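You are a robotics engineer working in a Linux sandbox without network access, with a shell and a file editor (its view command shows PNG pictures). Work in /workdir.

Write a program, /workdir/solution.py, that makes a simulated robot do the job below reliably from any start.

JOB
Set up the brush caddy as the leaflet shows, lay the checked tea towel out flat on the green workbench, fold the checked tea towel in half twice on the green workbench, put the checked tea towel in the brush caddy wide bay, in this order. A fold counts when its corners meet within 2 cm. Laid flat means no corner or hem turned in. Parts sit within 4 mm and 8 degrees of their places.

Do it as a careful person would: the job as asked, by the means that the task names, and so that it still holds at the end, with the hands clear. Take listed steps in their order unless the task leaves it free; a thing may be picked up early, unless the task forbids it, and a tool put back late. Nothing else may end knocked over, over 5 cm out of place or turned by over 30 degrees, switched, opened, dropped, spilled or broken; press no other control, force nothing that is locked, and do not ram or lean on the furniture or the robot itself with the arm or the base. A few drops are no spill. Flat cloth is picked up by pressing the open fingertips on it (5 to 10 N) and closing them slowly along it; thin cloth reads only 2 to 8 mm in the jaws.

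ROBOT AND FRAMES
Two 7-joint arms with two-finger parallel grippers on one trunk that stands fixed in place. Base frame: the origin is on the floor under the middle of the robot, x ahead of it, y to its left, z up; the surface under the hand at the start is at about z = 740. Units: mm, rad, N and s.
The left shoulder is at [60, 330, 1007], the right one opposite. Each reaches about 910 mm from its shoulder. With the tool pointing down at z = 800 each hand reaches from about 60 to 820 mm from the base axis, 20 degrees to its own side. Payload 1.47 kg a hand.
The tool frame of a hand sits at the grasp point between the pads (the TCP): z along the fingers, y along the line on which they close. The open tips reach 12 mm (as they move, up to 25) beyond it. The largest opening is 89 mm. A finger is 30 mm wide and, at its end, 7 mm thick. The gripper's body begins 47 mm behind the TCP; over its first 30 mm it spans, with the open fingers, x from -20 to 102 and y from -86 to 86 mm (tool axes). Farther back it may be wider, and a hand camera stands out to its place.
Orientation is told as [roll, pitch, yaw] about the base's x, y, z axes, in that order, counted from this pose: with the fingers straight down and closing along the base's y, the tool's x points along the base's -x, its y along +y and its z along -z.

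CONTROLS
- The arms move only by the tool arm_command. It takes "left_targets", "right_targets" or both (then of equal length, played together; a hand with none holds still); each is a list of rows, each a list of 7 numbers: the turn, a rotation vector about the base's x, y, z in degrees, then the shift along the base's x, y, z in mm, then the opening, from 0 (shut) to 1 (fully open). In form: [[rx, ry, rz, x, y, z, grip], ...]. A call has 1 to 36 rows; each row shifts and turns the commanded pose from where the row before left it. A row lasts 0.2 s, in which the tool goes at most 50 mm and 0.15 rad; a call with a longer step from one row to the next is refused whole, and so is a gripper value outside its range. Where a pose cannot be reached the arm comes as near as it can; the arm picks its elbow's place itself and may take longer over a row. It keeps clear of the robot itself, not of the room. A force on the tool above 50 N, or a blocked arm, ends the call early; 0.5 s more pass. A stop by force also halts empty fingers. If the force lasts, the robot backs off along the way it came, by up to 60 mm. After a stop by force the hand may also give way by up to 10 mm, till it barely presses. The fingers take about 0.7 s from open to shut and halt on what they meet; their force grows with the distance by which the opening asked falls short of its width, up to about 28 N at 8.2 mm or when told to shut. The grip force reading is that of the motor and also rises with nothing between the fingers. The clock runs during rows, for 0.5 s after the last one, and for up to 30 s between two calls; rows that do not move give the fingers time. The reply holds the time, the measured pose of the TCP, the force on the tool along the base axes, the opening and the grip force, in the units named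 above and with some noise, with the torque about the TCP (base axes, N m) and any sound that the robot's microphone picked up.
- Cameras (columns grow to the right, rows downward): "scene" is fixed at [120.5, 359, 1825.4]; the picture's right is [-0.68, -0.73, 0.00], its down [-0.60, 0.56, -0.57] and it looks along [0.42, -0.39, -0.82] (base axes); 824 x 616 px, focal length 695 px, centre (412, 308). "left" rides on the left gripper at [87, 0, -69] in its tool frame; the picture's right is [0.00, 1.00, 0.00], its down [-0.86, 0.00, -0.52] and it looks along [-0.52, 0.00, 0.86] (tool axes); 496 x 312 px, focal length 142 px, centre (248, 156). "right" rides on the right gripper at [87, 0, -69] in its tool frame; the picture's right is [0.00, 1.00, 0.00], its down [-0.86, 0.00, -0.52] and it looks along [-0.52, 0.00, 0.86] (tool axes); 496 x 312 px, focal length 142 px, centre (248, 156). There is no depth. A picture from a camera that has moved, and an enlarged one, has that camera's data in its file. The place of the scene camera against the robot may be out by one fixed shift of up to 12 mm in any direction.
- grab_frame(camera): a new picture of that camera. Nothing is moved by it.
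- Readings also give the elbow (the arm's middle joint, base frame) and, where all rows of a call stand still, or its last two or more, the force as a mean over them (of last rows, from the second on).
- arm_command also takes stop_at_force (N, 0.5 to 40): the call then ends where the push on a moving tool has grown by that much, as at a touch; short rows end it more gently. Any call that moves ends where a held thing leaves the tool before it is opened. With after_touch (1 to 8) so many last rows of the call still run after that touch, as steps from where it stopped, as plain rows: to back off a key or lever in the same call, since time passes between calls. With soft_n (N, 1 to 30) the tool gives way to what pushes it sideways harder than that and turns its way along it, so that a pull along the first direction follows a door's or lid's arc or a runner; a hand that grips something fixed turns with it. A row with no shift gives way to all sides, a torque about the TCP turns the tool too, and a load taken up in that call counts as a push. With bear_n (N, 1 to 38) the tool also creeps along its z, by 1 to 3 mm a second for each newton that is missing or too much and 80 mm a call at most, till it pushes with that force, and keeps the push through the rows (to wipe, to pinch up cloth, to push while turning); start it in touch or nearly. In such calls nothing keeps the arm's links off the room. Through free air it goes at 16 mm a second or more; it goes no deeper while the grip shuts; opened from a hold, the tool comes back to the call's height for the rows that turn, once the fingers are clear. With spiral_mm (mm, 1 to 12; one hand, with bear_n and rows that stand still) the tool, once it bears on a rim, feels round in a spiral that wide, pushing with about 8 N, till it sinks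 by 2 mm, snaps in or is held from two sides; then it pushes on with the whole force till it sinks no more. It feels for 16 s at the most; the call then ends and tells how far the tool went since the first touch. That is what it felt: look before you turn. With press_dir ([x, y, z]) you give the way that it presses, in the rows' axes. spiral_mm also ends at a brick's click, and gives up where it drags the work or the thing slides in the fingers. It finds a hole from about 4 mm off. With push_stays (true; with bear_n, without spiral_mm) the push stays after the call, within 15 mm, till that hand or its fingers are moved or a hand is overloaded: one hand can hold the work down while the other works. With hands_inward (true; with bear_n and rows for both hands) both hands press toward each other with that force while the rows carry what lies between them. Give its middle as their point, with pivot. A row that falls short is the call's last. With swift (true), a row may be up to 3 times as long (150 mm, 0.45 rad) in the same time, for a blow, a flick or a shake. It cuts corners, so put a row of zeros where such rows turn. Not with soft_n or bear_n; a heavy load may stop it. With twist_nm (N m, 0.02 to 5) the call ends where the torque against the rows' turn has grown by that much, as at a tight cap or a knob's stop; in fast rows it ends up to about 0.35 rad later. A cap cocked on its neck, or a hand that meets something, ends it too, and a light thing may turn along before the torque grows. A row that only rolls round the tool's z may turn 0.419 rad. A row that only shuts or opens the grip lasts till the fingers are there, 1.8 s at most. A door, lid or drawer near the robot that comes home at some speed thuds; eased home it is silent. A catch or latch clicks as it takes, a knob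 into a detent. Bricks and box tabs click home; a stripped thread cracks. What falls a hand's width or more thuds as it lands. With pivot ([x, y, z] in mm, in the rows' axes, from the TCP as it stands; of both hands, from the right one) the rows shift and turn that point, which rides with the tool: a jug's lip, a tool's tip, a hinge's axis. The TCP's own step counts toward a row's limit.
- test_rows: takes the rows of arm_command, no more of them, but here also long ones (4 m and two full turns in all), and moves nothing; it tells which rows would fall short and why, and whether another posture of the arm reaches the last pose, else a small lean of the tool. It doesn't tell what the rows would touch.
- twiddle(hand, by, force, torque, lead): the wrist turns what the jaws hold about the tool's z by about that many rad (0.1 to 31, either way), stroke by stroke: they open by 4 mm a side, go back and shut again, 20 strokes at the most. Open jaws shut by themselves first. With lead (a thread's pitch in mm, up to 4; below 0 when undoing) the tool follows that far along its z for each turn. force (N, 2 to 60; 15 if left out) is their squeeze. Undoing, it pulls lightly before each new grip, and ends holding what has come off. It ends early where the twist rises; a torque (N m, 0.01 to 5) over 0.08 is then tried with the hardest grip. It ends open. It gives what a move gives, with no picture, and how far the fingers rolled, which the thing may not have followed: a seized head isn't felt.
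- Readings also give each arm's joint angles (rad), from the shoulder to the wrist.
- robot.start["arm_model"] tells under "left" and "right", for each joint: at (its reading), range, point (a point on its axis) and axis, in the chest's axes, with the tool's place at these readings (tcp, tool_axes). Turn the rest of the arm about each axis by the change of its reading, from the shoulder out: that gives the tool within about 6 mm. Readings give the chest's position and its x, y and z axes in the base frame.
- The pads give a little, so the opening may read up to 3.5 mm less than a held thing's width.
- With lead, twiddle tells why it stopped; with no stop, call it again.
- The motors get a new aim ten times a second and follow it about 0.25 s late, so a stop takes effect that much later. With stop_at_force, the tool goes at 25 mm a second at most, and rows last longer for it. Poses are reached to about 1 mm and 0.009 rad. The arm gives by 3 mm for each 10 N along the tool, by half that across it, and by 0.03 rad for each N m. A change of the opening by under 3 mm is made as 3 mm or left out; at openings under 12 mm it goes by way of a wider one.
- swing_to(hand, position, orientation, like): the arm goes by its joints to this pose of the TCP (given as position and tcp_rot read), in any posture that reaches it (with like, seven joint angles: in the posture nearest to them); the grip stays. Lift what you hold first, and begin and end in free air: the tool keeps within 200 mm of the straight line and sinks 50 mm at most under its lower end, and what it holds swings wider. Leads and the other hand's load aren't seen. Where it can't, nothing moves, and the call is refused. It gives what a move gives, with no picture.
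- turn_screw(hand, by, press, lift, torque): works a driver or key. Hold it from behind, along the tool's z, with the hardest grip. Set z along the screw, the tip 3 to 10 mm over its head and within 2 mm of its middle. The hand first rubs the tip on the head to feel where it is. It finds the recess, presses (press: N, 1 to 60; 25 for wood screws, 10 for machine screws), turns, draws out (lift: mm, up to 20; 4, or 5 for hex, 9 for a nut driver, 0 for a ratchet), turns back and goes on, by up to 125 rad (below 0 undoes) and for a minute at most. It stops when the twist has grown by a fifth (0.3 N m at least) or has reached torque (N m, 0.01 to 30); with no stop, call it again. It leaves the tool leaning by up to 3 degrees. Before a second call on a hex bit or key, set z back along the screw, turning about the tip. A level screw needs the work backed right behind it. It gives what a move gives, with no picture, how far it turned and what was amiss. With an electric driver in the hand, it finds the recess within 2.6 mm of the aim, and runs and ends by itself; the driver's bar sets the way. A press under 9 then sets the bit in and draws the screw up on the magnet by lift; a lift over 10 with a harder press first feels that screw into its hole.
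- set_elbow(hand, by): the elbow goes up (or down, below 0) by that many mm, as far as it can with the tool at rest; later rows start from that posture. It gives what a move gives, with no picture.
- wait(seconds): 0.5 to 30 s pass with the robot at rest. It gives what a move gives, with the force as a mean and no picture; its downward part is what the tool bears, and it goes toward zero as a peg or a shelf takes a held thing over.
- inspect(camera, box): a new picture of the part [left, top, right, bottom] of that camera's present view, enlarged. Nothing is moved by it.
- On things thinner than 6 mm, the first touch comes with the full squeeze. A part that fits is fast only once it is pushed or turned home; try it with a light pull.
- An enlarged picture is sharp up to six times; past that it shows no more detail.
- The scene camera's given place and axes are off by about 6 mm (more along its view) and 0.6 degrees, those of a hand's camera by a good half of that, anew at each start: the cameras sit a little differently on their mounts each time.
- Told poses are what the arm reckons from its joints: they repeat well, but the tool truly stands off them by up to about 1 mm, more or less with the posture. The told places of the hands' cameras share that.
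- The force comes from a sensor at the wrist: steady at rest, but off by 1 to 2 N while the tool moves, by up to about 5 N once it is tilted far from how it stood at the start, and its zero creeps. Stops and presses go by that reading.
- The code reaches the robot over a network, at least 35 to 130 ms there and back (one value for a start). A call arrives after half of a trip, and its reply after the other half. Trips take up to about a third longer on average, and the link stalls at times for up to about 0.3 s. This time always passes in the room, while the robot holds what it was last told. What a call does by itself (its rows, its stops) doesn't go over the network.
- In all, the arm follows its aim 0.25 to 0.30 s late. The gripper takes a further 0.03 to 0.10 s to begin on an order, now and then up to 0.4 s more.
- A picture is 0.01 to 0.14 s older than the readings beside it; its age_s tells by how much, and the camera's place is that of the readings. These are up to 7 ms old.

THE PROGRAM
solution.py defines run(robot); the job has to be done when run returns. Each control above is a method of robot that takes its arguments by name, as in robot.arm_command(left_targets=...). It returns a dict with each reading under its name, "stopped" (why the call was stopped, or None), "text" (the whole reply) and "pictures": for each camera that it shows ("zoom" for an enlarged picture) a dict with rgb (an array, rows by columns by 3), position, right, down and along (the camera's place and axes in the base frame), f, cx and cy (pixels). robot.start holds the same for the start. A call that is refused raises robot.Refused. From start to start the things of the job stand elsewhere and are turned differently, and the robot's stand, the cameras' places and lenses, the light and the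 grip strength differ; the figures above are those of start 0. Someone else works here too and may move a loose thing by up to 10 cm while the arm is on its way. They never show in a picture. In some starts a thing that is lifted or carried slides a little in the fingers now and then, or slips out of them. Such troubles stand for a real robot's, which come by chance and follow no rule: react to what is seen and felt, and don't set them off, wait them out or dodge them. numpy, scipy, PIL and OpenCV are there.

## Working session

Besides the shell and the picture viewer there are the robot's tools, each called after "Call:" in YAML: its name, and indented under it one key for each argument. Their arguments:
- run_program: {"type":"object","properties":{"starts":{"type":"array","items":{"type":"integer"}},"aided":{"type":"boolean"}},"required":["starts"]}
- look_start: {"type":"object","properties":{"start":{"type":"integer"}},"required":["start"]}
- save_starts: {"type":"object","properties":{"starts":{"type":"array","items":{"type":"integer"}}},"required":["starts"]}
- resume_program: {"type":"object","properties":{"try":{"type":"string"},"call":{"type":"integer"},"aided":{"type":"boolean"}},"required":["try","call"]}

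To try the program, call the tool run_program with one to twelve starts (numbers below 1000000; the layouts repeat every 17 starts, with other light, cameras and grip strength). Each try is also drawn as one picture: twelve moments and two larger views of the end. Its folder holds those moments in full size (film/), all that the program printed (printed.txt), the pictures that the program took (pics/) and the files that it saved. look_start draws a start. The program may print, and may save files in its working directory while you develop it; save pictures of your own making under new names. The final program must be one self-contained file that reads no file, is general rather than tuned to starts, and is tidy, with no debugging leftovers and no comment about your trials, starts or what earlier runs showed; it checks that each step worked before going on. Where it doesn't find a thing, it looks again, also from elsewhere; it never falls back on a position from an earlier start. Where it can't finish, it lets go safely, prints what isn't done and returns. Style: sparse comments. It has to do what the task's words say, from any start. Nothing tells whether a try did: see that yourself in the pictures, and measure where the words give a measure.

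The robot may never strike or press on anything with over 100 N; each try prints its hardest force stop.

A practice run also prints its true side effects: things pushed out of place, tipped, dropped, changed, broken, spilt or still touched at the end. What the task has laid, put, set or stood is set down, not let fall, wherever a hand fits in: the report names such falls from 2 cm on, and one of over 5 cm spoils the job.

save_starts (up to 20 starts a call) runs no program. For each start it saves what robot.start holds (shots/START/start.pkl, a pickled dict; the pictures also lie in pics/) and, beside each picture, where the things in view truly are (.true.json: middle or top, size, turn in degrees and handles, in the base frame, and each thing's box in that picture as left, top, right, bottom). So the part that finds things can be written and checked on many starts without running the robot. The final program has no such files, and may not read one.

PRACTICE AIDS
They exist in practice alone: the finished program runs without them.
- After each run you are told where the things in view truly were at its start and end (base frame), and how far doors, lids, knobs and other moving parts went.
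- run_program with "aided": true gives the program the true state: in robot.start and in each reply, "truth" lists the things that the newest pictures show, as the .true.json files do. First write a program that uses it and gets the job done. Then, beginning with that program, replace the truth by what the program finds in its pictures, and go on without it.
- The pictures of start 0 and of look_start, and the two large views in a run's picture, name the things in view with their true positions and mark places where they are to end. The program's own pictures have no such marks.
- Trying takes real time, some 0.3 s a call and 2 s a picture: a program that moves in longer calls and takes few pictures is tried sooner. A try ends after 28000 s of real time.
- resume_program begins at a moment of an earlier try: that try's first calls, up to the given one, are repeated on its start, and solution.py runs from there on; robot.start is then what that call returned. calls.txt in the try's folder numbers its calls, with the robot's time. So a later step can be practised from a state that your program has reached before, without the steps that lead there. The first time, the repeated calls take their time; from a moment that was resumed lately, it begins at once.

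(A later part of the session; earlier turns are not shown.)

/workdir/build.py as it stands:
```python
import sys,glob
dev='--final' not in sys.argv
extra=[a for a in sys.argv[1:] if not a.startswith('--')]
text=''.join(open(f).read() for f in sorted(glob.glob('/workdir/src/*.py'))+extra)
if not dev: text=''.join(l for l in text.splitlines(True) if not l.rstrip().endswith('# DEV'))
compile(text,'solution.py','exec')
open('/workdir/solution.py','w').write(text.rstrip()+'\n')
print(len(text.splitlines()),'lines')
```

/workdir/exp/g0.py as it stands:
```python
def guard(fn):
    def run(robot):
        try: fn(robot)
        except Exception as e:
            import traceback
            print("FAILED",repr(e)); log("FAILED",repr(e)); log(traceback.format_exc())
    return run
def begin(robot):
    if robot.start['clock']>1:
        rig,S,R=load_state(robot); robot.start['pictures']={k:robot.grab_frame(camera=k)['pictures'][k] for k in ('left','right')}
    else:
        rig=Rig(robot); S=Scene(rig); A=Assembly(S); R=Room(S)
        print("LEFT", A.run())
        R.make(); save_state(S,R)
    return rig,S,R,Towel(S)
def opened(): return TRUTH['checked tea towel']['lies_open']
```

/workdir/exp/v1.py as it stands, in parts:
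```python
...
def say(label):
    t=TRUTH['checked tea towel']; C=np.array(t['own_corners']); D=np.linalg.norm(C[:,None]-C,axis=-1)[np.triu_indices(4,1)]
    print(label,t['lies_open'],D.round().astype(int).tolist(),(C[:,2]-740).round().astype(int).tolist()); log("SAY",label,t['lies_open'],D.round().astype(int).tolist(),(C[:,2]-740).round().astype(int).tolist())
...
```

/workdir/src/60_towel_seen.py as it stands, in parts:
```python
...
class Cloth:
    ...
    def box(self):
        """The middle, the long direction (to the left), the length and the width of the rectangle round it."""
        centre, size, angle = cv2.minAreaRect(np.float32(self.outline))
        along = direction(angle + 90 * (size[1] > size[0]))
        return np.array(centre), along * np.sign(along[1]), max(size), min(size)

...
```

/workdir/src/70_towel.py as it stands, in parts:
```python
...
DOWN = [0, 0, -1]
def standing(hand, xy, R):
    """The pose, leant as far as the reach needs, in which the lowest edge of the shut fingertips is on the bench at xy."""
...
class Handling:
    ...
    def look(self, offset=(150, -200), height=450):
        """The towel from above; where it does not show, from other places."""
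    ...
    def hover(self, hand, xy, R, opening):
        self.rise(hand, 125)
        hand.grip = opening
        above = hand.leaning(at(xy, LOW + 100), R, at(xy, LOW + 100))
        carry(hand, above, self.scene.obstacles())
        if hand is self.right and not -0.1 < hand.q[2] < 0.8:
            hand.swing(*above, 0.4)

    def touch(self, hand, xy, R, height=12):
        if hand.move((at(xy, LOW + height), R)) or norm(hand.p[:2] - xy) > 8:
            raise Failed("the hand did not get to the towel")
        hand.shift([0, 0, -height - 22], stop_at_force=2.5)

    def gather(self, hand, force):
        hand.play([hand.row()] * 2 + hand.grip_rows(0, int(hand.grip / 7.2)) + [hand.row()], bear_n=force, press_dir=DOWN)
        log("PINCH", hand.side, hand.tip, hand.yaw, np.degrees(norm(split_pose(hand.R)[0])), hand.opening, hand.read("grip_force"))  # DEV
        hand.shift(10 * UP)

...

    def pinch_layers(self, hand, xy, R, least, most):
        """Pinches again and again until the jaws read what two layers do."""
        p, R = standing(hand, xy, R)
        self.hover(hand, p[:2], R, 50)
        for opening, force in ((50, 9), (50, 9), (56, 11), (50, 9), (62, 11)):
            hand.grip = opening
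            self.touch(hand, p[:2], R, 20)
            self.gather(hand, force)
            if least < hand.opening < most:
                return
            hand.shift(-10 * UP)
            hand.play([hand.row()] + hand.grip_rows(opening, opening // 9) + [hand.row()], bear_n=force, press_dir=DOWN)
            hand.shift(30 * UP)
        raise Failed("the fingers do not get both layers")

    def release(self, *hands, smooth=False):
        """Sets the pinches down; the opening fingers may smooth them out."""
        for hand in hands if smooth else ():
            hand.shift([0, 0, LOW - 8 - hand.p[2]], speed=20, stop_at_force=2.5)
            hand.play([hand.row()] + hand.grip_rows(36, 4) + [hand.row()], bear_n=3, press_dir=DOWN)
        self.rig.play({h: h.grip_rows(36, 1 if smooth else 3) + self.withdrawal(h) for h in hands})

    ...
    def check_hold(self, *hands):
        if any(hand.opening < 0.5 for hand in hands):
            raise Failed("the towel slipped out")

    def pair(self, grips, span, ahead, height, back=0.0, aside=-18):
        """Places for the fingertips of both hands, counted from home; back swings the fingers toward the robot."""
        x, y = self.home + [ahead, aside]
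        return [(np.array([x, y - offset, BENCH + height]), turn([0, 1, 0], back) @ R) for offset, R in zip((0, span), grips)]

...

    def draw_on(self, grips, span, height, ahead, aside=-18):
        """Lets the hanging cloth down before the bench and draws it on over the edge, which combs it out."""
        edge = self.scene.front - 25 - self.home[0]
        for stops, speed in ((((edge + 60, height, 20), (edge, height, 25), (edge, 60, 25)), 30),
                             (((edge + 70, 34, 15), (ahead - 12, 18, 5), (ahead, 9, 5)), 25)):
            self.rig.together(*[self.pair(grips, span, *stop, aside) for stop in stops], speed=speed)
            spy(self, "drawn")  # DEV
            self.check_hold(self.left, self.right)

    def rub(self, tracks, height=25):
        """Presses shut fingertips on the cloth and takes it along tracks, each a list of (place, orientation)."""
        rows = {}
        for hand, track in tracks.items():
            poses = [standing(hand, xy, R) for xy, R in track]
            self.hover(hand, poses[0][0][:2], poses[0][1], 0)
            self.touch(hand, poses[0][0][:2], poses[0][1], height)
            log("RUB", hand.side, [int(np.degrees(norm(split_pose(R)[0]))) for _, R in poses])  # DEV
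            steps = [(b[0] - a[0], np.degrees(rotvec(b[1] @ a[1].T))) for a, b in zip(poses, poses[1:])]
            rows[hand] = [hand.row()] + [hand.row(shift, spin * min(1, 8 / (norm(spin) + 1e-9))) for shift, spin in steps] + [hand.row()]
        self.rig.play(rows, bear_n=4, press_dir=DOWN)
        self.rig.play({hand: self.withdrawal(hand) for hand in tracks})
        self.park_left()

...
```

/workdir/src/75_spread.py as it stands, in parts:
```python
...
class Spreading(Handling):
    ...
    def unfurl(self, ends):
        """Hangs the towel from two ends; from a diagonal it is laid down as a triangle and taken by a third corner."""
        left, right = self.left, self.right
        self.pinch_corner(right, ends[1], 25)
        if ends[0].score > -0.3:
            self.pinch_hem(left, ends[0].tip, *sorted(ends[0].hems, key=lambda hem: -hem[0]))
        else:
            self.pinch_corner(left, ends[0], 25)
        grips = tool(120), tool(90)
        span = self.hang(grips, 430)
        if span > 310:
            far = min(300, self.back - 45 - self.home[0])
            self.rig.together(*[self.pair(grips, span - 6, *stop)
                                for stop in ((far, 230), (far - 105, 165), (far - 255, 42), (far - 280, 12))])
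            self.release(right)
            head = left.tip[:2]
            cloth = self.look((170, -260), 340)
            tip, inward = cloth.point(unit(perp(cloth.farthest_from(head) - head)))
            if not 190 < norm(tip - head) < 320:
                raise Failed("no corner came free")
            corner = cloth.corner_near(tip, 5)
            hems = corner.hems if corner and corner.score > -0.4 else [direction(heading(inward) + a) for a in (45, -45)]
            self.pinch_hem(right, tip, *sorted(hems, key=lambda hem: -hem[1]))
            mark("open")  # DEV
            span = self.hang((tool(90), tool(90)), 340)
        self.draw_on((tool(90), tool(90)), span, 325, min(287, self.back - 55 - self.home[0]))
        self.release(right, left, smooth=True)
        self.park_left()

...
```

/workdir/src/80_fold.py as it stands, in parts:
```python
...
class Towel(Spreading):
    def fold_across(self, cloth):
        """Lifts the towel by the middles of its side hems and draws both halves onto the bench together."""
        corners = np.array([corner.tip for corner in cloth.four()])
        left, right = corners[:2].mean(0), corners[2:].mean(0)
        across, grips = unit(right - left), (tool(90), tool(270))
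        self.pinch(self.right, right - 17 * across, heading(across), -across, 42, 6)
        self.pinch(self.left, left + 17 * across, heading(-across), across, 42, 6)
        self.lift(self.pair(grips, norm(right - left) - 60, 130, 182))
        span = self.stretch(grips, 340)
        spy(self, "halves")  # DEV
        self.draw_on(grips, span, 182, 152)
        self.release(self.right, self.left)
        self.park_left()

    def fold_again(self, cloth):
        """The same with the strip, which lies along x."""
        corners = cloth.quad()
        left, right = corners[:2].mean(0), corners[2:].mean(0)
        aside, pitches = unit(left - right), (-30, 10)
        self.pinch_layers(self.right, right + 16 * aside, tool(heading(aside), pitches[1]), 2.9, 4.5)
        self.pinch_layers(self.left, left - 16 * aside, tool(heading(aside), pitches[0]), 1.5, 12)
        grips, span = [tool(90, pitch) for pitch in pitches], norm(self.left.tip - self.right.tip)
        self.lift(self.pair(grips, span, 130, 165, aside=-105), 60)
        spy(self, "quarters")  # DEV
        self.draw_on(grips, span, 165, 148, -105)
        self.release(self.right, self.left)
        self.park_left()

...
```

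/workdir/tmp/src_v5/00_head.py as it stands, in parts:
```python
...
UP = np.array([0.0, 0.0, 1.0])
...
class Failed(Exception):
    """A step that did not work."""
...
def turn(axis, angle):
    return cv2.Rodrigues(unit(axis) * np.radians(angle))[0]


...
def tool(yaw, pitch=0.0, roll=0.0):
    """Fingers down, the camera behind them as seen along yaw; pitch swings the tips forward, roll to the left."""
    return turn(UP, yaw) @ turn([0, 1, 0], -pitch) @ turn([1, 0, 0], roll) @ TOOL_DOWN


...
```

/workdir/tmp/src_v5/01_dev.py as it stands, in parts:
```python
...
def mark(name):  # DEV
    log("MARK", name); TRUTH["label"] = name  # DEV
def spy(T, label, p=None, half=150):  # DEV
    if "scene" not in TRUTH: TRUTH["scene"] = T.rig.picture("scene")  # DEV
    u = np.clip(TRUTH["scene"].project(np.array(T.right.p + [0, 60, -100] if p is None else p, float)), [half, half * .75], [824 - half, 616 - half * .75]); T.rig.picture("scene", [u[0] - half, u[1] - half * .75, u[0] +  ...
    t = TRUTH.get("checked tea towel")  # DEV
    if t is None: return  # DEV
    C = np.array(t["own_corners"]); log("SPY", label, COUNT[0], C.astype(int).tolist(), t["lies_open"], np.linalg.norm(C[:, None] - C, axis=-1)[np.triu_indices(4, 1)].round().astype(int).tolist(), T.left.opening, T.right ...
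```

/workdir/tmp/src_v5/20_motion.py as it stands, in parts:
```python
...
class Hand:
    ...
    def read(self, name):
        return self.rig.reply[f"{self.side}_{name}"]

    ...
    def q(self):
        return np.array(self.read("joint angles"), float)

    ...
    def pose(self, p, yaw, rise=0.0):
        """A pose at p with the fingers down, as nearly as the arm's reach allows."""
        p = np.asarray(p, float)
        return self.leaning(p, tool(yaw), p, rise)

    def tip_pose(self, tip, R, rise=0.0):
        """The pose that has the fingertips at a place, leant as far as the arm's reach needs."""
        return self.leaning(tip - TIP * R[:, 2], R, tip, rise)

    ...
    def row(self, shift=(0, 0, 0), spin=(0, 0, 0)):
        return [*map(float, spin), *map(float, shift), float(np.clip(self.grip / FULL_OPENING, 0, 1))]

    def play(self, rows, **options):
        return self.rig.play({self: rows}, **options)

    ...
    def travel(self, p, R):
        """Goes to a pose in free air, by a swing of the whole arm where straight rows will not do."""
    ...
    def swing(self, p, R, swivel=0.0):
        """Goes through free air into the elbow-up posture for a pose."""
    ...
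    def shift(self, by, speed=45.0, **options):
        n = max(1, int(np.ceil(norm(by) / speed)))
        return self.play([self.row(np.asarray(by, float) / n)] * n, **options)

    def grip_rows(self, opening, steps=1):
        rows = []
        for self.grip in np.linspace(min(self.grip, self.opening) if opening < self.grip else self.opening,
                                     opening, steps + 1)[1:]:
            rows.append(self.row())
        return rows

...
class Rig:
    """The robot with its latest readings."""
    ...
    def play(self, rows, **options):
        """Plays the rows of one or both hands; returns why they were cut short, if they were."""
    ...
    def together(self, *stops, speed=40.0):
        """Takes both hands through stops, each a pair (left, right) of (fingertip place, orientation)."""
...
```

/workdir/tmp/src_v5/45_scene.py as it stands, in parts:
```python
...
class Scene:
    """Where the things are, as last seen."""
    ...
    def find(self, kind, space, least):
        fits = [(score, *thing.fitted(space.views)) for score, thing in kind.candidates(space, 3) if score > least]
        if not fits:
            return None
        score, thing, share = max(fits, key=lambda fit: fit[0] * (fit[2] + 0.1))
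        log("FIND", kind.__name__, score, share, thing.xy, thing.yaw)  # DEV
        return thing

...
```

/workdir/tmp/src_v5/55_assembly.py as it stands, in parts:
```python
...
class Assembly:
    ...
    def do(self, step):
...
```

```bash
cd /workdir; cat > exp/w1.py <<'E'
@guard
def run(robot):
    rig=Rig(robot); S=Scene(rig); S.front,S.left_edge=203.,197.; T=Towel(S); T.home=np.array([262.,-245]); L,H=T.left,T.right
    def go(grips,span,aside=-18):
        for hand,(tip,R) in reversed(list(zip((L,H),T.pair(grips,span,110,325,0,aside)))): hand.grip=0; hand.travel(*hand.tip_pose(tip,R))
    def test(name,grips,span,height,aside,back,yaw,over):
        edge=203-over-262; g=(turn(UP,yaw)@grips[0],grips[1])
        try:
            rig.together(*[T.pair(g,span,*s,aside) for s in ((edge+60,height,back-5),(edge,height,back),(edge,60,back))],speed=30); res='ok'
        except Failed: res='SHORT '+rig.reply['text'][rig.reply['text'].find('(row'):][:90].replace('\n',' ')
        print(name,back,yaw,over,res,L.tip.round(),H.tip.round(),L.q.round(1),H.q.round(1))
        rig.together(T.pair(grips,span,20,max(L.tip[2]-740,200),10,aside),T.pair(grips,span,110,325,0,aside))
    grips=(tool(90),tool(90)); go(grips,245)
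    for back,yaw,over in ((25,0,25),(40,0,25),(25,15,25),(40,15,25),(40,15,40),(50,0,25),(35,25,40)): test('hem',grips,245,325,-18,back,yaw,over)
    grips=(tool(90),tool(270)); go(grips,270)
    for back,yaw,over in ((40,0,25),(40,15,25),(40,15,40)): test('f1',grips,270,182,-18,back,yaw,over)
    grips=(tool(90,-30),tool(90,10))
    L.travel(*L.pose([400,40,1060],110)); go(grips,85,-105)
    for back,yaw,over in ((25,0,25),(40,0,25),(40,0,35)): test('f2',grips,85,165,-105,back,yaw,over)
E
python3 build.py exp/g0.py exp/w1.py
```

```text
2392 lines
```

Call:
run_program:
  starts: [10]
  aided: true

```text
start 10: the program ran to its end; ended at 123 s after 34 calls; force stops 0; side effects: none; picture: runs/080_start10/film.png
truly, at the start (base frame, mm): brush caddy middle [330.0, -152.0, 760.0], turned -88.0 degrees; caddy handle middle [581.0, -210.0, 791.0], turned -90.0 degrees; red tube middle [540.0, -183.0, 783.0], turned -33.0 degrees; red stencil brush middle [547.0, -133.0, 811.0], turned -90.0 degrees; paste stick middle [586.0, -17.0, 787.0], turned 156.0 degrees; yellow tube middle [652.0, -35.0, 754.0], turned 95.0 degrees; yellow stencil brush middle [547.0, -33.0, 811.0], turned -90.0 degrees; paste stick middle [503.0, -238.0, 787.0], turned -90.0 degrees; blue tube middle [493.0, -33.0, 783.0], turned -90.0 degrees; blue stencil brush middle [547.0, -83.0, 811.0], turned -90.0 degrees; paste stick middle [517.0, -416.0, 781.0], turned 28.0 degrees; checked tea towel middle [475.0, -541.0, 763.0], its own corners [[434.0, -424.0, 741.0], [423.0, -546.0, 741.0], [454.0, -649.0, 743.0], [475.0, -495.0, 777.0]], 21% lying open; green workbench top [598.0, -398.0, 740.0], turned -90.0 degrees; brush caddy wide bay top [327.0, -97.0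, 748.0], turned -88.0 degrees; brush board middle [533.0, -158.0, 758.0], turned -90.0 degrees; small yellow t-shirt middle [469.0, 337.0, 772.0], its own corners (two of the hem, then the upper outer ends) [[378.0, 307.0, 746.0], [465.0, 299.0, 742.0], [543.0, 266.0, 743.0], [437.0, 432.0, 741.0]], the middle of its top edge [558.0, 383.0, 747.0], 23% lying open
truly, at the end (base frame, mm): brush caddy middle [330.0, -152.0, 760.0], turned -88.0 degrees; caddy handle middle [581.0, -210.0, 791.0], turned -90.0 degrees; red tube middle [540.0, -183.0, 783.0], turned -33.0 degrees; red stencil brush middle [547.0, -133.0, 811.0], turned -90.0 degrees; paste stick middle [586.0, -17.0, 787.0], turned 156.0 degrees; yellow tube middle [652.0, -35.0, 754.0], turned 95.0 degrees; yellow stencil brush middle [547.0, -33.0, 811.0], turned -90.0 degrees; paste stick middle [503.0, -238.0, 787.0], turned -90.0 degrees; blue tube middle [493.0, -33.0, 783.0], turned -90.0 degrees; blue stencil brush middle [547.0, -83.0, 811.0], turned -90.0 degrees; paste stick middle [517.0, -416.0, 781.0], turned 28.0 degrees; checked tea towel middle [475.0, -541.0, 763.0], its own corners [[434.0, -424.0, 741.0], [423.0, -546.0, 741.0], [454.0, -649.0, 743.0], [475.0, -495.0, 777.0]], 21% lying open; green workbench top [598.0, -398.0, 740.0], turned -90.0 degrees; brush caddy wide bay top [327.0, -97.0, 748.0], turned -88.0 degrees; brush board middle [533.0, -158.0, 758.0], turned -90.0 degrees
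hem 25 0 25 ok [ 178. -263.  800.] [ 177. -508.  800.] [ 1.   0.8  0.3  1.4  0.2  1.1 -0.5] [-0.1 -0.4 -0.6  2.8 -0.5  1.1  1.3]
hem 40 0 25 ok [ 179. -263.  801.] [ 178. -509.  800.] [ 0.9  0.9  0.3  1.3  0.4  1.3 -0.6] [-0.  -0.1 -0.6  2.6 -0.4  1.2  1.3]
hem 25 15 25 ok [ 178. -263.  801.] [ 178. -508.  800.] [ 1.1  0.7  0.2  1.4  0.3  1.1 -0.2] [ 0.  -0.4 -0.8  2.8 -0.6  1.1  1.3]
hem 40 15 25 ok [ 178. -263.  800.] [ 177. -508.  801.] [ 1.   0.9  0.3  1.3  0.4  1.3 -0.3] [ 0.2 -0.1 -0.7  2.6 -0.4  1.2  1.3]
hem 40 15 40 ok [ 164. -263.  801.] [ 163. -508.  801.] [ 1.   0.9  0.3  1.3  0.5  1.3 -0.3] [ 0.2 -0.1 -0.8  2.7 -0.5  1.2  1.3]
hem 50 0 25 ok [ 177. -264.  801.] [ 177. -508.  800.] [ 0.9  1.   0.3  1.1  0.5  1.5 -0.6] [ 0.2  0.2 -0.7  2.5 -0.3  1.3  1.2]
hem 35 25 40 ok [ 163. -264.  800.] [ 163. -508.  800.] [ 1.1  0.8  0.2  1.4  0.5  1.2 -0.1] [ 0.3 -0.3 -0.9  2.7 -0.6  1.2  1.4]
f1 40 0 25 ok [ 178. -263.  800.] [ 177. -532.  801.] [ 1.   0.9  0.3  1.3  0.4  1.3 -0.6] [-0.3 -0.  -0.4  2.6 -0.4  1.2 -1.9]
f1 40 15 25 ok [ 178. -263.  802.] [ 177. -534.  800.] [ 1.   0.9  0.2  1.3  0.5  1.4 -0.3] [-0.3 -0.  -0.4  2.6 -0.4  1.2 -1.9]
f1 40 15 40 ok [ 163. -263.  801.] [ 163. -533.  800.] [ 1.   0.9  0.2  1.3  0.5  1.3 -0.4] [-0.2 -0.1 -0.4  2.6 -0.5  1.2 -1.9]
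f2 25 0 25 ok [ 179. -350.  800.] [ 178. -435.  800.] [ 1.   0.7  0.3  1.7  0.8  0.5 -0.9] [-0.7 -0.3  0.1  2.8 -0.1  1.1  1. ]
f2 40 0 25 ok [ 178. -350.  800.] [ 178. -436.  800.] [ 1.   0.8  0.3  1.6  0.9  0.7 -0.9] [-0.7 -0.1  0.2  2.7 -0.1  1.3  1.2]
f2 40 0 35 ok [ 168. -350.  801.] [ 167. -434.  799.] [ 1.   0.8  0.3  1.6  1.   0.7 -0.9] [-0.7 -0.1  0.2  2.7 -0.2  1.2  1.2]
```

```bash
cd /workdir; cat > exp/w1.py <<'E'
@guard
def run(robot):
    rig=Rig(robot); S=Scene(rig); S.front,S.left_edge=203.,197.; T=Towel(S); T.home=np.array([262.,-245]); L,H=T.left,T.right
    def go(grips,span,aside=-18,sw=0.4):
        for hand,(tip,R) in reversed(list(zip((L,H),T.pair(grips,span,110,325,0,aside)))):
            hand.grip=0; hand.travel(*hand.tip_pose(tip,R))
            if hand is H: hand.swing(*hand.tip_pose(tip,R),sw)
    def test(name,grips,span,height,aside,back,yaw,over,sw=0.4):
        go(grips,span,aside,sw)
        edge=203-over-262; g=(turn(UP,yaw)@grips[0],grips[1])
        try:
            rig.together(*[T.pair(g,span,*s,aside) for s in ((edge+60,height,back-5),(edge,height,back),(edge,60,back))],speed=30); res='ok'
        except Failed: res='SHORT '+rig.reply['text'][rig.reply['text'].find('(row'):][:80].replace('\n',' ')
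        print(name,back,yaw,over,sw,res,L.tip.round(),H.tip.round(),L.q.round(1),H.q.round(1))
        rig.together(T.pair(grips,span,20,max(L.tip[2]-740,200),10,aside),T.pair(grips,span,110,325,0,aside))
    grips=(tool(90),tool(90))
    for back,yaw,over,sw in ((25,0,25,.4),(40,0,25,.4),(25,15,25,.4),(40,0,40,.4),(40,0,25,.8),(25,0,25,-.3)): test('hem',grips,230,325,-18,back,yaw,over,sw)
    grips=(tool(90),tool(270))
    for back,yaw,over in ((25,0,25),(40,0,25),(40,0,40)): test('f1',grips,270,182,-18,back,yaw,over)
    grips=(tool(90,-30),tool(90,10))
    L.travel(*L.pose([400,40,1060],110))
    for back,yaw,over in ((25,0,25),(40,0,25),(40,0,35)): test('f2',grips,85,165,-105,back,yaw,over)
E
python3 build.py exp/g0.py exp/w1.py
```

```text
2395 lines
```

Call:
run_program:
  starts: [10]
  aided: true

```text
start 10: the program ran to its end; ended at 139 s after 62 calls; force stops 0; side effects: none; picture: runs/081_start10/film.png
truly, at the start (base frame, mm): brush caddy middle [330.0, -152.0, 760.0], turned -88.0 degrees; caddy handle middle [581.0, -210.0, 791.0], turned -90.0 degrees; red tube middle [540.0, -183.0, 783.0], turned -33.0 degrees; red stencil brush middle [547.0, -133.0, 811.0], turned -90.0 degrees; paste stick middle [586.0, -17.0, 787.0], turned 156.0 degrees; yellow tube middle [652.0, -35.0, 754.0], turned 95.0 degrees; yellow stencil brush middle [547.0, -33.0, 811.0], turned -90.0 degrees; paste stick middle [503.0, -238.0, 787.0], turned -90.0 degrees; blue tube middle [493.0, -33.0, 783.0], turned -90.0 degrees; blue stencil brush middle [547.0, -83.0, 811.0], turned -90.0 degrees; paste stick middle [517.0, -416.0, 781.0], turned 28.0 degrees; checked tea towel middle [475.0, -541.0, 763.0], its own corners [[434.0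, -424.0, 741.0], [423.0, -546.0, 741.0], [454.0, -649.0, 743.0], [475.0, -495.0, 777.0]], 21% lying open; green workbench top [598.0, -398.0, 740.0], turned -90.0 degrees; brush caddy wide bay top [327.0, -97.0, 748.0], turned -88.0 degrees; brush board middle [533.0, -158.0, 758.0], turned -90.0 degrees; small yellow t-shirt middle [469.0, 337.0, 772.0], its own corners (two of the hem, then the upper outer ends) [[378.0, 307.0, 746.0], [465.0, 299.0, 742.0], [543.0, 266.0, 743.0], [437.0, 432.0, 741.0]], the middle of its top edge [558.0, 383.0, 747.0], 23% lying open
truly, at the end (base frame, mm): brush caddy middle [330.0, -152.0, 760.0], turned -88.0 degrees; caddy handle middle [581.0, -210.0, 791.0], turned -90.0 degrees; red tube middle [540.0, -183.0, 783.0], turned -33.0 degrees; red stencil brush middle [547.0, -133.0, 811.0], turned -90.0 degrees; paste stick middle [586.0, -17.0, 787.0], turned 156.0 degrees; yellow tube middle [652.0, -35.0, 754.0], turned 95.0 degrees; yellow stencil brush middle [547.0, -33.0, 811.0], turned -90.0 degrees; paste stick middle [503.0, -238.0, 787.0], turned -90.0 degrees; blue tube middle [493.0, -33.0, 783.0], turned -90.0 degrees; blue stencil brush middle [547.0, -83.0, 811.0], turned -90.0 degrees; paste stick middle [517.0, -416.0, 781.0], turned 28.0 degrees; checked tea towel middle [475.0, -541.0, 763.0], its own corners [[434.0, -424.0, 741.0], [423.0, -546.0, 741.0], [454.0, -649.0, 743.0], [475.0, -495.0, 777.0]], 21% lying open; green workbench top [598.0, -398.0, 740.0], turned -90.0 degrees; brush caddy wide bay top [327.0, -97.0, 748.0], turned -88.0 degrees; brush board middle [533.0, -158.0, 758.0], turned -90.0 degrees
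hem 25 0 25 0.4 SHORT (row 12: the arm would meet the other arm; short by 12.0 mm and 0.0 rad) right_p [ 178. -262.  960.] [ 178. -493.  946.] [ 1.   0.6  0.4  1.2  0.2  1.5 -0.3] [-0.6 -0.6 -0.   2.6 -0.3  1.6  1. ]
hem 40 0 25 0.4 ok [ 178. -264.  801.] [ 178. -493.  801.] [ 0.9  0.9  0.4  1.3  0.4  1.3 -0.6] [-0.6 -0.1  0.1  2.7 -0.4  1.2  1.3]
hem 25 15 25 0.4 SHORT (row 12: the arm would meet the other arm; short by 11.0 mm and 0.0 rad) right_p [ 178. -263.  958.] [ 178. -493.  947.] [ 1.   0.6  0.2  1.2  0.3  1.5 -0.1] [-0.6 -0.6 -0.   2.6 -0.3  1.6  1. ]
hem 40 0 40 0.4 SHORT (row 10: the arm would meet the other arm; short by 29.0 mm and 0.0 rad) right_p [ 163. -263. 1035.] [ 163. -493. 1006.] [ 0.9  0.8  0.4  0.9  0.4  1.8 -0.3] [-0.7 -0.5  0.1  2.4 -0.3  1.8  1. ]
hem 40 0 25 0.8 SHORT (row 10: the arm would meet the other arm; short by 11.0 mm and 0.0 rad) right_p [ 178. -263. 1016.] [ 178. -493. 1006.] [ 0.9  0.7  0.4  0.9  0.4  1.7 -0.4] [-0.8 -0.5  0.3  2.3 -0.3  1.8  1. ]
hem 25 0 25 -0.3 ok [ 178. -263.  799.] [ 177. -493.  800.] [ 1.   0.8  0.3  1.4  0.2  1.1 -0.5] [-0.5 -0.4 -0.2  2.8 -0.4  1.1  1.2]
f1 25 0 25 0.4 SHORT (row 11: the arm would meet the other arm; short by 21.0 mm and 0.035 rad) right [ 199. -263.  923.] [ 178. -533.  921.] [ 1.   0.7  0.3  1.2  0.2  1.4 -0.4] [-0.8 -0.5  0.1  2.6 -0.3  1.4 -2.2]
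f1 40 0 25 0.4 ok [ 177. -264.  800.] [ 178. -533.  799.] [ 0.9  0.9  0.3  1.3  0.4  1.3 -0.6] [-0.8 -0.   0.1  2.6 -0.4  1.2 -1.9]
f1 40 0 40 0.4 SHORT (row 11: the arm would meet the other arm; short by 12.0 mm and 0.017 rad) right [ 177. -263.  922.] [ 162. -533.  921.] [ 0.9  0.8  0.3  1.2  0.4  1.5 -0.4] [-0.8 -0.3  0.2  2.5 -0.4  1.5 -2.1]
f2 25 0 25 0.4 ok [ 179. -351.  801.] [ 178. -435.  799.] [ 1.   0.7  0.4  1.7  0.7  0.5 -0.8] [-0.6 -0.3  0.1  2.8 -0.1  1.2  1.1]
f2 40 0 25 0.4 ok [ 177. -350.  799.] [ 179. -436.  800.] [ 0.9  0.8  0.4  1.6  0.8  0.7 -0.9] [-0.6 -0.1  0.1  2.7 -0.1  1.3  1.2]
f2 40 0 35 0.4 ok [ 168. -350.  801.] [ 168. -435.  801.] [ 0.9  0.8  0.4  1.6  0.9  0.7 -0.9] [-0.6 -0.1  0.1  2.7 -0.2  1.3  1.2]
```

```bash
cd /workdir; grep -n -B3 -A1 "swing(" tmp/src_v*/7*.py exp/*.py | grep -v "w1.py" | cut -c1-170 | head -70; grep -h "other arm\|robot itself\|own " runs/0[5-7]*/log.txt | cut -c1-100,150-250 | awk '{print}' | head -40
```

```text
tmp/src_v1/70_towel.py-37-        above = at(xy, self.low + 100)
tmp/src_v1/70_towel.py-38-        hand.move((above, R), grip=46)
tmp/src_v1/70_towel.py-39-        if hand is self.right and not -0.1 < hand.q[2] < 0.8:
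tmp/src_v1/70_towel.py:40:            hand.swing(above, R, 0.4)
tmp/src_v1/70_towel.py-41-        for deeper, opening in ((0, 46), (9, 56)):
--
tmp/src_v2/70_towel.py-46-        above = hand.leaning(at(xy, LOW + 100), R, at(xy, LOW + 100))
tmp/src_v2/70_towel.py-47-        hand.travel(*above)
tmp/src_v2/70_towel.py-48-        if hand is self.right and not -0.1 < hand.q[2] < 0.8:
tmp/src_v2/70_towel.py:49:            hand.swing(*above, 0.4)
tmp/src_v2/70_towel.py-50-        return R
--
tmp/src_v3/70_towel.py-52-        above = hand.leaning(at(xy, LOW + 100), R, at(xy, LOW + 100))
tmp/src_v3/70_towel.py-53-        carry(hand, above, self.scene.obstacles())
tmp/src_v3/70_towel.py-54-        if hand is self.right and not -0.1 < hand.q[2] < 0.8:
tmp/src_v3/70_towel.py:55:            hand.swing(*above, 0.4)
tmp/src_v3/70_towel.py-56-
--
tmp/src_v4/70_towel.py-52-        above = hand.leaning(at(xy, LOW + 100), R, at(xy, LOW + 100))
tmp/src_v4/70_towel.py-53-        carry(hand, above, self.scene.obstacles())
tmp/src_v4/70_towel.py-54-        if hand is self.right and not -0.1 < hand.q[2] < 0.8:
tmp/src_v4/70_towel.py:55:            hand.swing(*above, 0.4)
tmp/src_v4/70_towel.py-56-
--
tmp/src_v5/70_towel.py-70-        above = hand.leaning(at(xy, LOW + 100), R, at(xy, LOW + 100))
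tmp/src_v5/70_towel.py-71-        carry(hand, above, self.scene.obstacles())
tmp/src_v5/70_towel.py-72-        if hand is self.right and not -0.1 < hand.q[2] < 0.8:
tmp/src_v5/70_towel.py:73:            hand.swing(*above, 0.4)
tmp/src_v5/70_towel.py-74-
--
exp/base0.py-30-        return [l for l in r['text'].split('\n') if not l.startswith(('left_','right_','chest','clock','head','stopped')) and 'joints allow' not in l]
exp/base0.py-31-    def go(s,h,p=None,R=None,g=None,v=40,w=7,n=None,**k):
exp/base0.py-32-        return s.cmd(h,s.rows(h,p,R,g,v,w,n),**k)
exp/base0.py:33:    def swing(s,h,p,R,like=None):
exp/base0.py-34-        e=Rot.from_matrix(R@R0.T).as_euler('xyz')
--
exp/common.py-14-    p=eye-R@np.array([87,0,-69.])
exp/common.py-15-    if hand.p[2]<850: hand.move(at(hand.p,880))
exp/common.py-16-    if abs(hand.q[2])>0.5 and hand.p[2]<1000: hand.move(at(hand.p,1000),grip=FULL_OPENING)
exp/common.py:17:    if abs(hand.q[2])>0.5: hand.swing(p,R)
exp/common.py-18-    hand.move((p,R),grip=FULL_OPENING)
--
exp/k1.py-7-        out.append((kind,L.q,R.q,'other arm' in t,'body' in t,[l for l in t.split('\n') if 'reach' in l]))
exp/k1.py-8-        pickle.dump((out,{k:v for k,v in robot.start.items() if k!='pictures'}),open('k.pkl','wb'))
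exp/k1.py-9-    for n in range(14):
exp/k1.py:10:        L.swing(*L.pose([430,20,1100],110))
exp/k1.py-11-        z=rng.uniform(1030,1130)
exp/k1.py-12-        if n%2: p=[rng.uniform(300,620),rng.uniform(-760,-560),z]; yaw=rng.choice([90,130,230,250])
exp/k1.py-13-        else: p=[rng.uniform(400,600),rng.uniform(-560,-380),z]; yaw=rng.choice([90,180,250,270,60])
exp/k1.py-14-        yaw=R.allows(p,yaw)
exp/k1.py:15:        if not R.swing(*R.pose(p,yaw)): continue
exp/k1.py-16-        for k in range(2):
--
exp/k2.py-14-        e=abs(np.degrees(np.arcsin(a[2]))+12)
exp/k2.py-15-        if best is None or e<best[0]: best=e,Q
exp/k2.py-16-    Q=best[1]
exp/k2.py:17:    R.move(at(R.p+[0,-100,0],1100)); R.swing(eye-Q@CAMERA,Q)
exp/k2.py-18-    for yaw in (180,90):
--
exp/s1.py-19-    ALL={}
exp/s1.py-20-    def keep():
exp/s1.py-21-        for t in TRUTH.get('all',[]): ALL[(t['name'],tuple(t.get('centre',t.get('top'))))]=t
exp/s1.py:22:    p=np.array([400,-250,1120.]); R.swing(p,tool(180,-13),0.3)
exp/s1.py:23:    p=np.array([400,300,1120.]); L.swing(p,tool(180,-13),-0.3)
exp/s1.py-24-    TRUTH['tag']='wideL'; wide(L,(520,150,1210),180); keep()
--
   . 662.9 rt86 l 5 [242.3, -329.5, 963.2] y-125 l6 j3 0.1 F [0.1, 0.1, -0.5] g 48.4 0.0  left hand ow 5 (row 5: the arm would meet the other arm; short by 27.0 mm and 0.052 rad)
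   . 739.1 rt146 r 9 [390.1, -304.4, 822.5] y179 l12 j3 1.7 F [2.6, -4.6, -4.9] g 1.9 27.7  right ha: row 9 (row 9: the arm would meet the other arm; short by 6.0 mm and 0.105 rad) | hardest press of b
   . 742.9 rt154 l 6 [389.4, -231.7, 971.5] y-6 l42 j3 1.2 F [-0.9, 2.0, -0.5] g 20.8 0.0  left handrow 1 (row 1: the arm would meet the other arm; short by 1.0 mm and 0.052 rad) | hardest press of bas
   . 805.5 rt281 l 1 [439.6, -348.3, 779.4] y90 l24 j3 0.2 F [0.3, 0.7, -0.1] g 49.6 0.1 {'stop_at_fce on the tool changed by as much as was asked (hand on the other arm); the commanded pose now lies o
   . 843.3 rt407 l 1 [439.0, -348.6, 778.7] y90 l24 j3 0.2 F [0.4, 0.3, 0.7] g 55.6 0.5 {'stop_at_foe on the tool changed by as much as was asked (hand on the other arm); the commanded pose now lies on
   . 866.1 rt502 l 3 [436.4, -348.6, 966.9] y92 l22 j3 0.2 F [0.5, -0.8, -0.1] g 35.5 0.1  left handrow 3 (row 3: the arm would meet the other arm; short by 21.0 mm and 0.07 rad)
   . 694.7 rt1160 l 17 [204.8, -263.1, 1085.9] y65 l24 j3 0.5 F [-1.0, -1.2, -1.4] g 3.6 25.0  left an: row 8 (row 8: the arm would meet the other arm; short by 13.0 mm and 0.035 rad)
   . 694.7 rt1160 r 17 [191.7, -477.2, 1085.9] y115 l25 j3 0.3 F [-0.3, 1.8, -0.4] g 2.4 25.5  left an: row 8 (row 8: the arm would meet the other arm; short by 13.0 mm and 0.035 rad)
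   . 868.7 rt1568 l 17 [203.2, -262.8, 1086.0] y65 l24 j3 0.7 F [-0.9, 0.8, -0.6] g 3.2 24.5  left hn: row 8 (row 8: the arm would meet the other arm; short by 12.0 mm and 0.035 rad)
   . 868.7 rt1568 r 17 [191.7, -483.7, 1086.0] y115 l25 j3 0.3 F [0.0, -0.1, -0.4] g 2.4 11.2  left an: row 8 (row 8: the arm would meet the other arm; short by 12.0 mm and 0.035 rad)
   . 1071.8 rt1994 l 17 [191.8, -262.8, 1083.5] y65 l25 j3 0.8 F [-0.8, -0.6, -1.0] g 2.0 25.2  leftcan: row 9 (row 9: the arm would meet the other arm; short by 27.0 mm and 0.0 rad)
   . 1071.8 rt1994 r 17 [192.3, -501.3, 1057.0] y115 l25 j3 0.1 F [-0.3, 0.4, -0.2] g 3.6 24.6  leftcan: row 9 (row 9: the arm would meet the other arm; short by 27.0 mm and 0.0 rad)
   . 619.1 rt956 l 17 [200.1, -263.7, 1086.4] y65 l24 j3 0.7 F [-0.1, -0.2, 0.8] g 2.6 27.3  left ha: row 8 (row 8: the arm would meet the other arm; short by 14.0 mm and 0.035 rad)
   . 619.1 rt956 r 17 [185.8, -509.7, 1087.1] y115 l25 j3 0.1 F [0.1, 0.0, -0.1] g 2.6 27.6  left ha: row 8 (row 8: the arm would meet the other arm; short by 14.0 mm and 0.035 rad)
   . 932.1 rt1775 l 17 [185.6, -263.2, 1078.7] y65 l25 j3 0.8 F [0.2, 0.0, 0.7] g 4.8 27.4  left han row 9 (row 9: the arm would meet the other arm; short by 21.0 mm and 0.0 rad)
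   . 932.1 rt1775 r 17 [185.4, -496.7, 1057.2] y115 l25 j3 0.1 F [-0.2, -0.4, -0.5] g 7.0 25.2  leftcan: row 9 (row 9: the arm would meet the other arm; short by 21.0 mm and 0.0 rad)
   . 932.5 rt1623 l 17 [202.0, -262.7, 1085.6] y65 l24 j3 0.4 F [0.0, -0.3, 0.0] g 2.5 27.7  left ha: row 8 (row 8: the arm would meet the other arm; short by 11.0 mm and 0.035 rad)
   . 932.5 rt1623 r 17 [192.4, -507.0, 1086.0] y115 l25 j3 0.2 F [0.4, 1.7, -0.8] g 2.0 27.0  left hn: row 8 (row 8: the arm would meet the other arm; short by 11.0 mm and 0.035 rad)
   . 1200.0 rt2220 l 17 [191.4, -263.2, 1084.6] y65 l25 j3 0.6 F [0.4, -1.2, -0.7] g 3.6 28.0  left an: row 9 (row 9: the arm would meet the other arm; short by 28.0 mm and 0.0 rad)
   . 1200.0 rt2220 r 17 [191.5, -495.6, 1056.8] y115 l25 j3 0.1 F [0.4, 2.9, -0.1] g 1.7 28.4  left an: row 9 (row 9: the arm would meet the other arm; short by 28.0 mm and 0.0 rad)
   . 562.9 rt850 l 17 [188.9, -264.1, 1080.7] y65 l25 j3 0.6 F [0.3, -0.7, -0.4] g 2.4 24.8  left ha: row 9 (row 9: the arm would meet the other arm; short by 24.0 mm and 0.0 rad)
   . 562.9 rt850 r 17 [187.8, -536.0, 1056.6] y115 l25 j3 -0.0 F [0.8, 0.4, -0.1] g 2.1 15.2  left hn: row 9 (row 9: the arm would meet the other arm; short by 24.0 mm and 0.0 rad)
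   . 1040.8 rt1965 l 17 [210.1, -262.9, 1085.6] y65 l23 j3 0.8 F [0.1, -0.4, 0.0] g 2.4 21.5  left hn: row 8 (row 8: the arm would meet the other arm; short by 20.0 mm and 0.052 rad)
   . 1040.8 rt1965 r 17 [188.1, -515.1, 1085.7] y115 l25 j3 0.3 F [0.3, -0.6, 0.0] g 2.7 4.7  left hn: row 8 (row 8: the arm would meet the other arm; short by 20.0 mm and 0.052 rad)
   . 596.4 rt975 l 17 [192.1, -263.1, 1069.6] y65 l25 j3 0.4 F [-0.1, 0.1, 0.0] g 1.9 24.8  left han row 9 (row 9: the arm would meet the other arm; short by 13.0 mm and 0.0 rad)
   . 596.4 rt975 r 17 [191.5, -499.9, 1056.4] y115 l25 j3 0.1 F [0.0, 0.1, -0.2] g 1.6 20.4  left ha: row 9 (row 9: the arm would meet the other arm; short by 13.0 mm and 0.0 rad)
   . 605.7 rt1005 l 17 [185.5, -263.3, 1047.3] y65 l25 j3 0.5 F [0.0, -0.3, -0.4] g 3.6 9.3  left ha: row 10 (row 10: the arm would meet the other arm; short by 21.0 mm and 0.0 rad)
   . 605.7 rt1005 r 17 [185.4, -515.4, 1027.0] y115 l25 j3 -0.0 F [0.3, 0.4, -0.5] g 2.3 19.0  left an: row 10 (row 10: the arm would meet the other arm; short by 21.0 mm and 0.0 rad)
   . 1083.7 rt2145 l 17 [201.0, -262.7, 1085.8] y65 l23 j3 0.6 F [-0.3, -0.9, 0.5] g 2.3 27.7  left an: row 8 (row 8: the arm would meet the other arm; short by 14.0 mm and 0.035 rad)
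   . 1083.7 rt2145 r 17 [186.0, -528.5, 1085.6] y115 l25 j3 0.2 F [0.7, 2.0, -0.3] g 2.0 5.1  left hn: row 8 (row 8: the arm would meet the other arm; short by 14.0 mm and 0.035 rad)
   . 559.8 rt800 l 17 [191.9, -263.3, 983.2] y90 l25 j3 -0.7 F [-0.4, -0.1, -1.1] g 2.4 25.4  left hn: row 12 (row 12: the arm would meet the other arm; short by 15.0 mm and 0.0 rad)
   . 559.8 rt800 r 17 [191.9, -492.9, 968.0] y90 l25 j3 0.0 F [0.0, 0.0, -0.7] g 2.4 20.6  left handrow 12 (row 12: the arm would meet the other arm; short by 15.0 mm and 0.0 rad)
   . 682.9 rt1085 l 17 [203.5, -262.9, 1085.8] y90 l24 j3 -0.3 F [-0.7, 0.8, -1.2] g 3.2 9.6  left hn: row 8 (row 8: the arm would meet the other arm; short by 12.0 mm and 0.035 rad)
   . 682.9 rt1085 r 17 [191.8, -506.9, 1086.1] y90 l25 j3 0.1 F [-0.1, -0.1, -0.4] g 2.8 25.1  left an: row 8 (row 8: the arm would meet the other arm; short by 12.0 mm and 0.035 rad)
   . 774.5 rt1333 l 18 [191.3, -263.2, 977.0] y90 l25 j3 0.0 F [-0.7, -0.3, -1.2] g 1.6 24.7  left hn: row 13 (row 13: the arm would meet the other arm; short by 9.0 mm and 0.0 rad)
   . 774.5 rt1333 r 18 [191.4, -549.0, 968.2] y90 l25 j3 -0.2 F [-0.3, 0.8, -0.1] g 2.4 24.8  left hn: row 13 (row 13: the arm would meet the other arm; short by 9.0 mm and 0.0 rad)
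   . 564.7 rt771 l 17 [191.8, -262.9, 1033.6] y90 l25 j3 0.6 F [0.0, 0.4, 0.5] g 2.6 27.2  left handrow 10 (row 10: the arm would meet the other arm; short by 6.0 mm and 0.0 rad)
   . 564.7 rt771 r 17 [191.9, -523.9, 1027.0] y90 l25 j3 -0.0 F [-0.3, -0.3, 0.1] g 2.6 28.0  left hn: row 10 (row 10: the arm would meet the other arm; short by 6.0 mm and 0.0 rad)
   . 693.2 rt1103 l 17 [193.4, -262.6, 1083.4] y90 l25 j3 0.7 F [-0.3, -0.3, 0.8] g 1.9 24.3  left hn: row 9 (row 9: the arm would meet the other arm; short by 27.0 mm and 0.0 rad)
   . 693.2 rt1103 r 17 [192.0, -537.7, 1056.9] y90 l25 j3 0.2 F [-0.4, 0.0, 0.0] g 3.2 7.0  left han row 9 (row 9: the arm would meet the other arm; short by 27.0 mm and 0.0 rad)
```

```bash
cd /workdir; cp -r src tmp/src_v6; python3 - <<'E'
import re
p='src/70_towel.py'; s=open(p).read()
old=s[s.index('    def draw_on('):s.index('    def rub(')]
new='''    def draw_on(self, grips, span, height, stops, aside=-18):
        """Lets the hanging cloth down before the bench and draws it on over the edge, which combs it out."""
        edge = self.scene.front - 25 - self.home[0]
        down = [self.pair(grips, span, *stop, aside) for stop in ((edge + 60, height, 30), (edge, height, 42), (edge, 60, 42))]
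        try:
            self.rig.together(*down, speed=30)
        except Failed:
            self.right.swing(self.right.p, self.right.R, -0.4)
            self.rig.together(*down[1:], speed=30)
        spy(self, "drawn")  # DEV
        self.rig.together(*[self.pair(grips, span, *stop, aside) for stop in ((edge + 70, stops[0][1] + 12, 20), *stops)], speed=25)
        spy(self, "drawn")  # DEV
        self.check_hold(self.left, self.right)

'''
s=s.replace(old,new)
old=s[s.index('    def pinch_layers('):s.index('    def release(')]
new='''    def pinch_layers(self, hand, xy, R, span, least, most):
        """Pinches again and again until the jaws read what the layers do."""
        p, R = standing(hand, xy, R)
        self.hover(hand, p[:2], R, span)
        for opening, force in ((span, 9), (span, 9), (span + 4, 11), (span, 9), (span + 8, 11)):
            hand.grip = opening
            self.touch(hand, p[:2], R, 20)
            self.gather(hand, force)
            spy(self, "pinched")  # DEV
            if least < hand.opening < most:
                return
            hand.shift(-10 * UP)
            hand.play([hand.row()] + hand.grip_rows(opening, int(opening / 9)) + [hand.row()], bear_n=force, press_dir=DOWN)
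            hand.shift(30 * UP)
        raise Failed("the fingers do not get the layers")

'''
s=s.replace(old,new); open(p,'w').write(s)
p='src/75_spread.py'; s=open(p).read()
s=s.replace('''        self.draw_on((tool(90), tool(90)), span, 325, min(287, self.back - 55 - self.home[0]))
''','''        far = min(305, self.back - 50 - self.home[0])
        self.draw_on((tool(90), tool(90)), span, 325, ((far, 45, 5), (far - 10, 22, 5), (far - 28, 9, 5)))
''')
open(p,'w').write(s)
p='src/80_fold.py'; s=open(p).read()
s=s.replace("self.draw_on(grips, span, 182, 152)","self.draw_on(grips, span, 182, ((140, 18, 5), (152, 9, 5)))").replace("self.draw_on(grips, span, 165, 148, -105)","self.draw_on(grips, span, 165, ((136, 18, 5), (148, 9, 5)), -105)")
s=s.replace("pitches[1]), 2.9, 4.5)","pitches[1]), PAR.get('o', 58), 2.9, 4.5)").replace("pitches[0]), 1.5, 12)","pitches[0]), PAR.get('ol', 56), 1.5, 12)")
open(p,'w').write(s)
E
echo 'PAR = json.load(open("/workdir/tmp/par.json"))  # DEV' >> src/01_dev.py
cat > exp/v4.py <<'E'
@guard
def run(robot):
    rig,S,R,T=begin(robot); cl=T.look(); say('strip')
    mark('fold2'); T.fold_again(cl); cl=T.look(); say('fold2 %d %d'%cl.box()[2:])
    print(''.join(l[:150] for l in open('log.txt') if l.startswith(('PINCH','SPY','TOWEL'))))
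E
echo '{"o":58}' > tmp/par.json; python3 build.py exp/g0.py exp/v1.py exp/v4.py
```

```text
2399 lines
```

Call:
resume_program:
  try: "079_start0"
  call: 439
  aided: true

```text
start 0: the program ran to its end; ended at 737 s after 39 calls; force stops 0; side effects: none; picture: runs/082_start0/film.png
truly, at the start (base frame, mm): brush caddy middle [373.0, -60.0, 760.0], turned -93.0 degrees; caddy handle middle [628.0, -101.0, 791.0], turned -89.0 degrees; red tube middle [538.0, 24.0, 783.0], turned -89.0 degrees; red stencil brush middle [593.0, -25.0, 811.0], turned -89.0 degrees; paste stick middle [549.0, -78.0, 787.0], turned -89.0 degrees; yellow tube middle [539.0, -26.0, 783.0], turned -89.0 degrees; yellow stencil brush middle [591.0, 75.0, 811.0], turned -89.0 degrees; paste stick middle [573.0, -131.0, 787.0], turned -131.0 degrees; blue tube middle [695.0, 72.0, 754.0], turned -91.0 degrees; blue stencil brush middle [592.0, 25.0, 811.0], turned -89.0 degrees; paste stick middle [555.0, -242.0, 752.0], turned -175.0 degrees; checked tea towel middle [547.0, -355.0, 762.0], its own corners [[506.0, -242.0, 741.0], [490.0, -346.0, 741.0], [536.0, -460.0, 741.0], [560.0, -295.0, 748.0]], 20% lying open; green workbench top [648.0, -298.0, 740.0], turned -90.0 degrees; brush caddy wide bay top [376.0, -5.0, 748.0], turned -93.0 degrees; brush board middle [579.0, -50.0, 758.0], turned -89.0 degrees; small yellow t-shirt middle [519.0, 437.0, 772.0], its own corners (two of the hem, then the upper outer ends) [[428.0, 407.0, 746.0], [515.0, 399.0, 742.0], [593.0, 366.0, 743.0], [487.0, 532.0, 741.0]], the middle of its top edge [608.0, 483.0, 747.0], 23% lying open
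truly, at the end (base frame, mm): brush caddy middle [375.0, 20.0, 760.0], turned -93.0 degrees; caddy handle middle [372.0, -26.0, 793.0], turned 177.0 degrees; red tube middle [432.0, -59.0, 785.0], turned 46.0 degrees; red stencil brush middle [431.0, -59.0, 827.0], turned -75.0 degrees; paste stick middle [308.0, -100.0, 789.0], turned -119.0 degrees; yellow tube middle [372.0, -56.0, 785.0], turned -12.0 degrees; yellow stencil brush middle [372.0, -55.0, 827.0], turned -118.0 degrees; paste stick middle [369.0, -104.0, 789.0], turned 139.0 degrees; blue tube middle [312.0, -53.0, 785.0], turned 140.0 degrees; blue stencil brush middle [312.0, -51.0, 827.0], turned -134.0 degrees; paste stick middle [427.0, -106.0, 789.0], turned 21.0 degrees; checked tea towel middle [379.0, -394.0, 744.0], its own corners [[292.0, -458.0, 743.0], [305.0, -462.0, 752.0], [316.0, -471.0, 741.0], [298.0, -461.0, 741.0]], 27% lying open; green workbench top [648.0, -298.0, 740.0], turned -90.0 degrees; brush caddy wide bay top [378.0, 75.0, 748.0], turned -93.0 degrees; brush board middle [580.0, -50.0, 758.0], turned -89.0 degrees
strip 0.5 [9, 317, 317, 312, 312, 7] [2, 10, 9, 2]
fold2 171 160 0.27 [16, 27, 7, 18, 13, 21] [3, 12, 1, 1]
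TOWEL [[281, -480, 742], [286, -480, 750], [598, -473, 749], [598, -473, 742]] 0.5 750.0 [9.0, 312.0, 7.0, 317.0]
PINCH right [439.2, -446.4, 745.7] 93.68 9.8 7.2 2.3
SPY pinched 6 [[310, -500, 742], [321, -501, 748], [563, -496, 747], [580, -486, 742]] 0.47 [13, 253, 270, 242, 260, 20] 0.0 3.6
PINCH left [433.9, -366.1, 749.0] 93.44 30.89 3.6 27.5
SPY pinched 7 [[303, -481, 742], [314, -483, 748], [567, -471, 745], [581, -458, 742]] 0.41 [13, 264, 279, 253, 268, 19] 3.1 3.6
SPY quarters 8 [[414, -453, 754], [408, -462, 774], [431, -467, 773], [424, -451, 754]] 0.07 [23, 29, 10, 24, 28, 26] 3.1 3.6
SPY drawn 9 [[214, -447, 652], [212, -460, 676], [235, -465, 666], [222, -452, 650]] 0.08 [27, 31, 10, 26, 29, 24] 2.9 3.6
SPY drawn 10 [[290, -458, 743], [303, -462, 752], [314, -471, 741], [296, -461, 741]] 0.24 [16, 27, 7, 18, 13, 21] 3.1 3.6
TOWEL [[292, -458, 743], [305, -462, 752], [316, -471, 741], [298, -461, 741]] 0.27 760.0 [16.0, 18.0, 21.0, 7.0]
```

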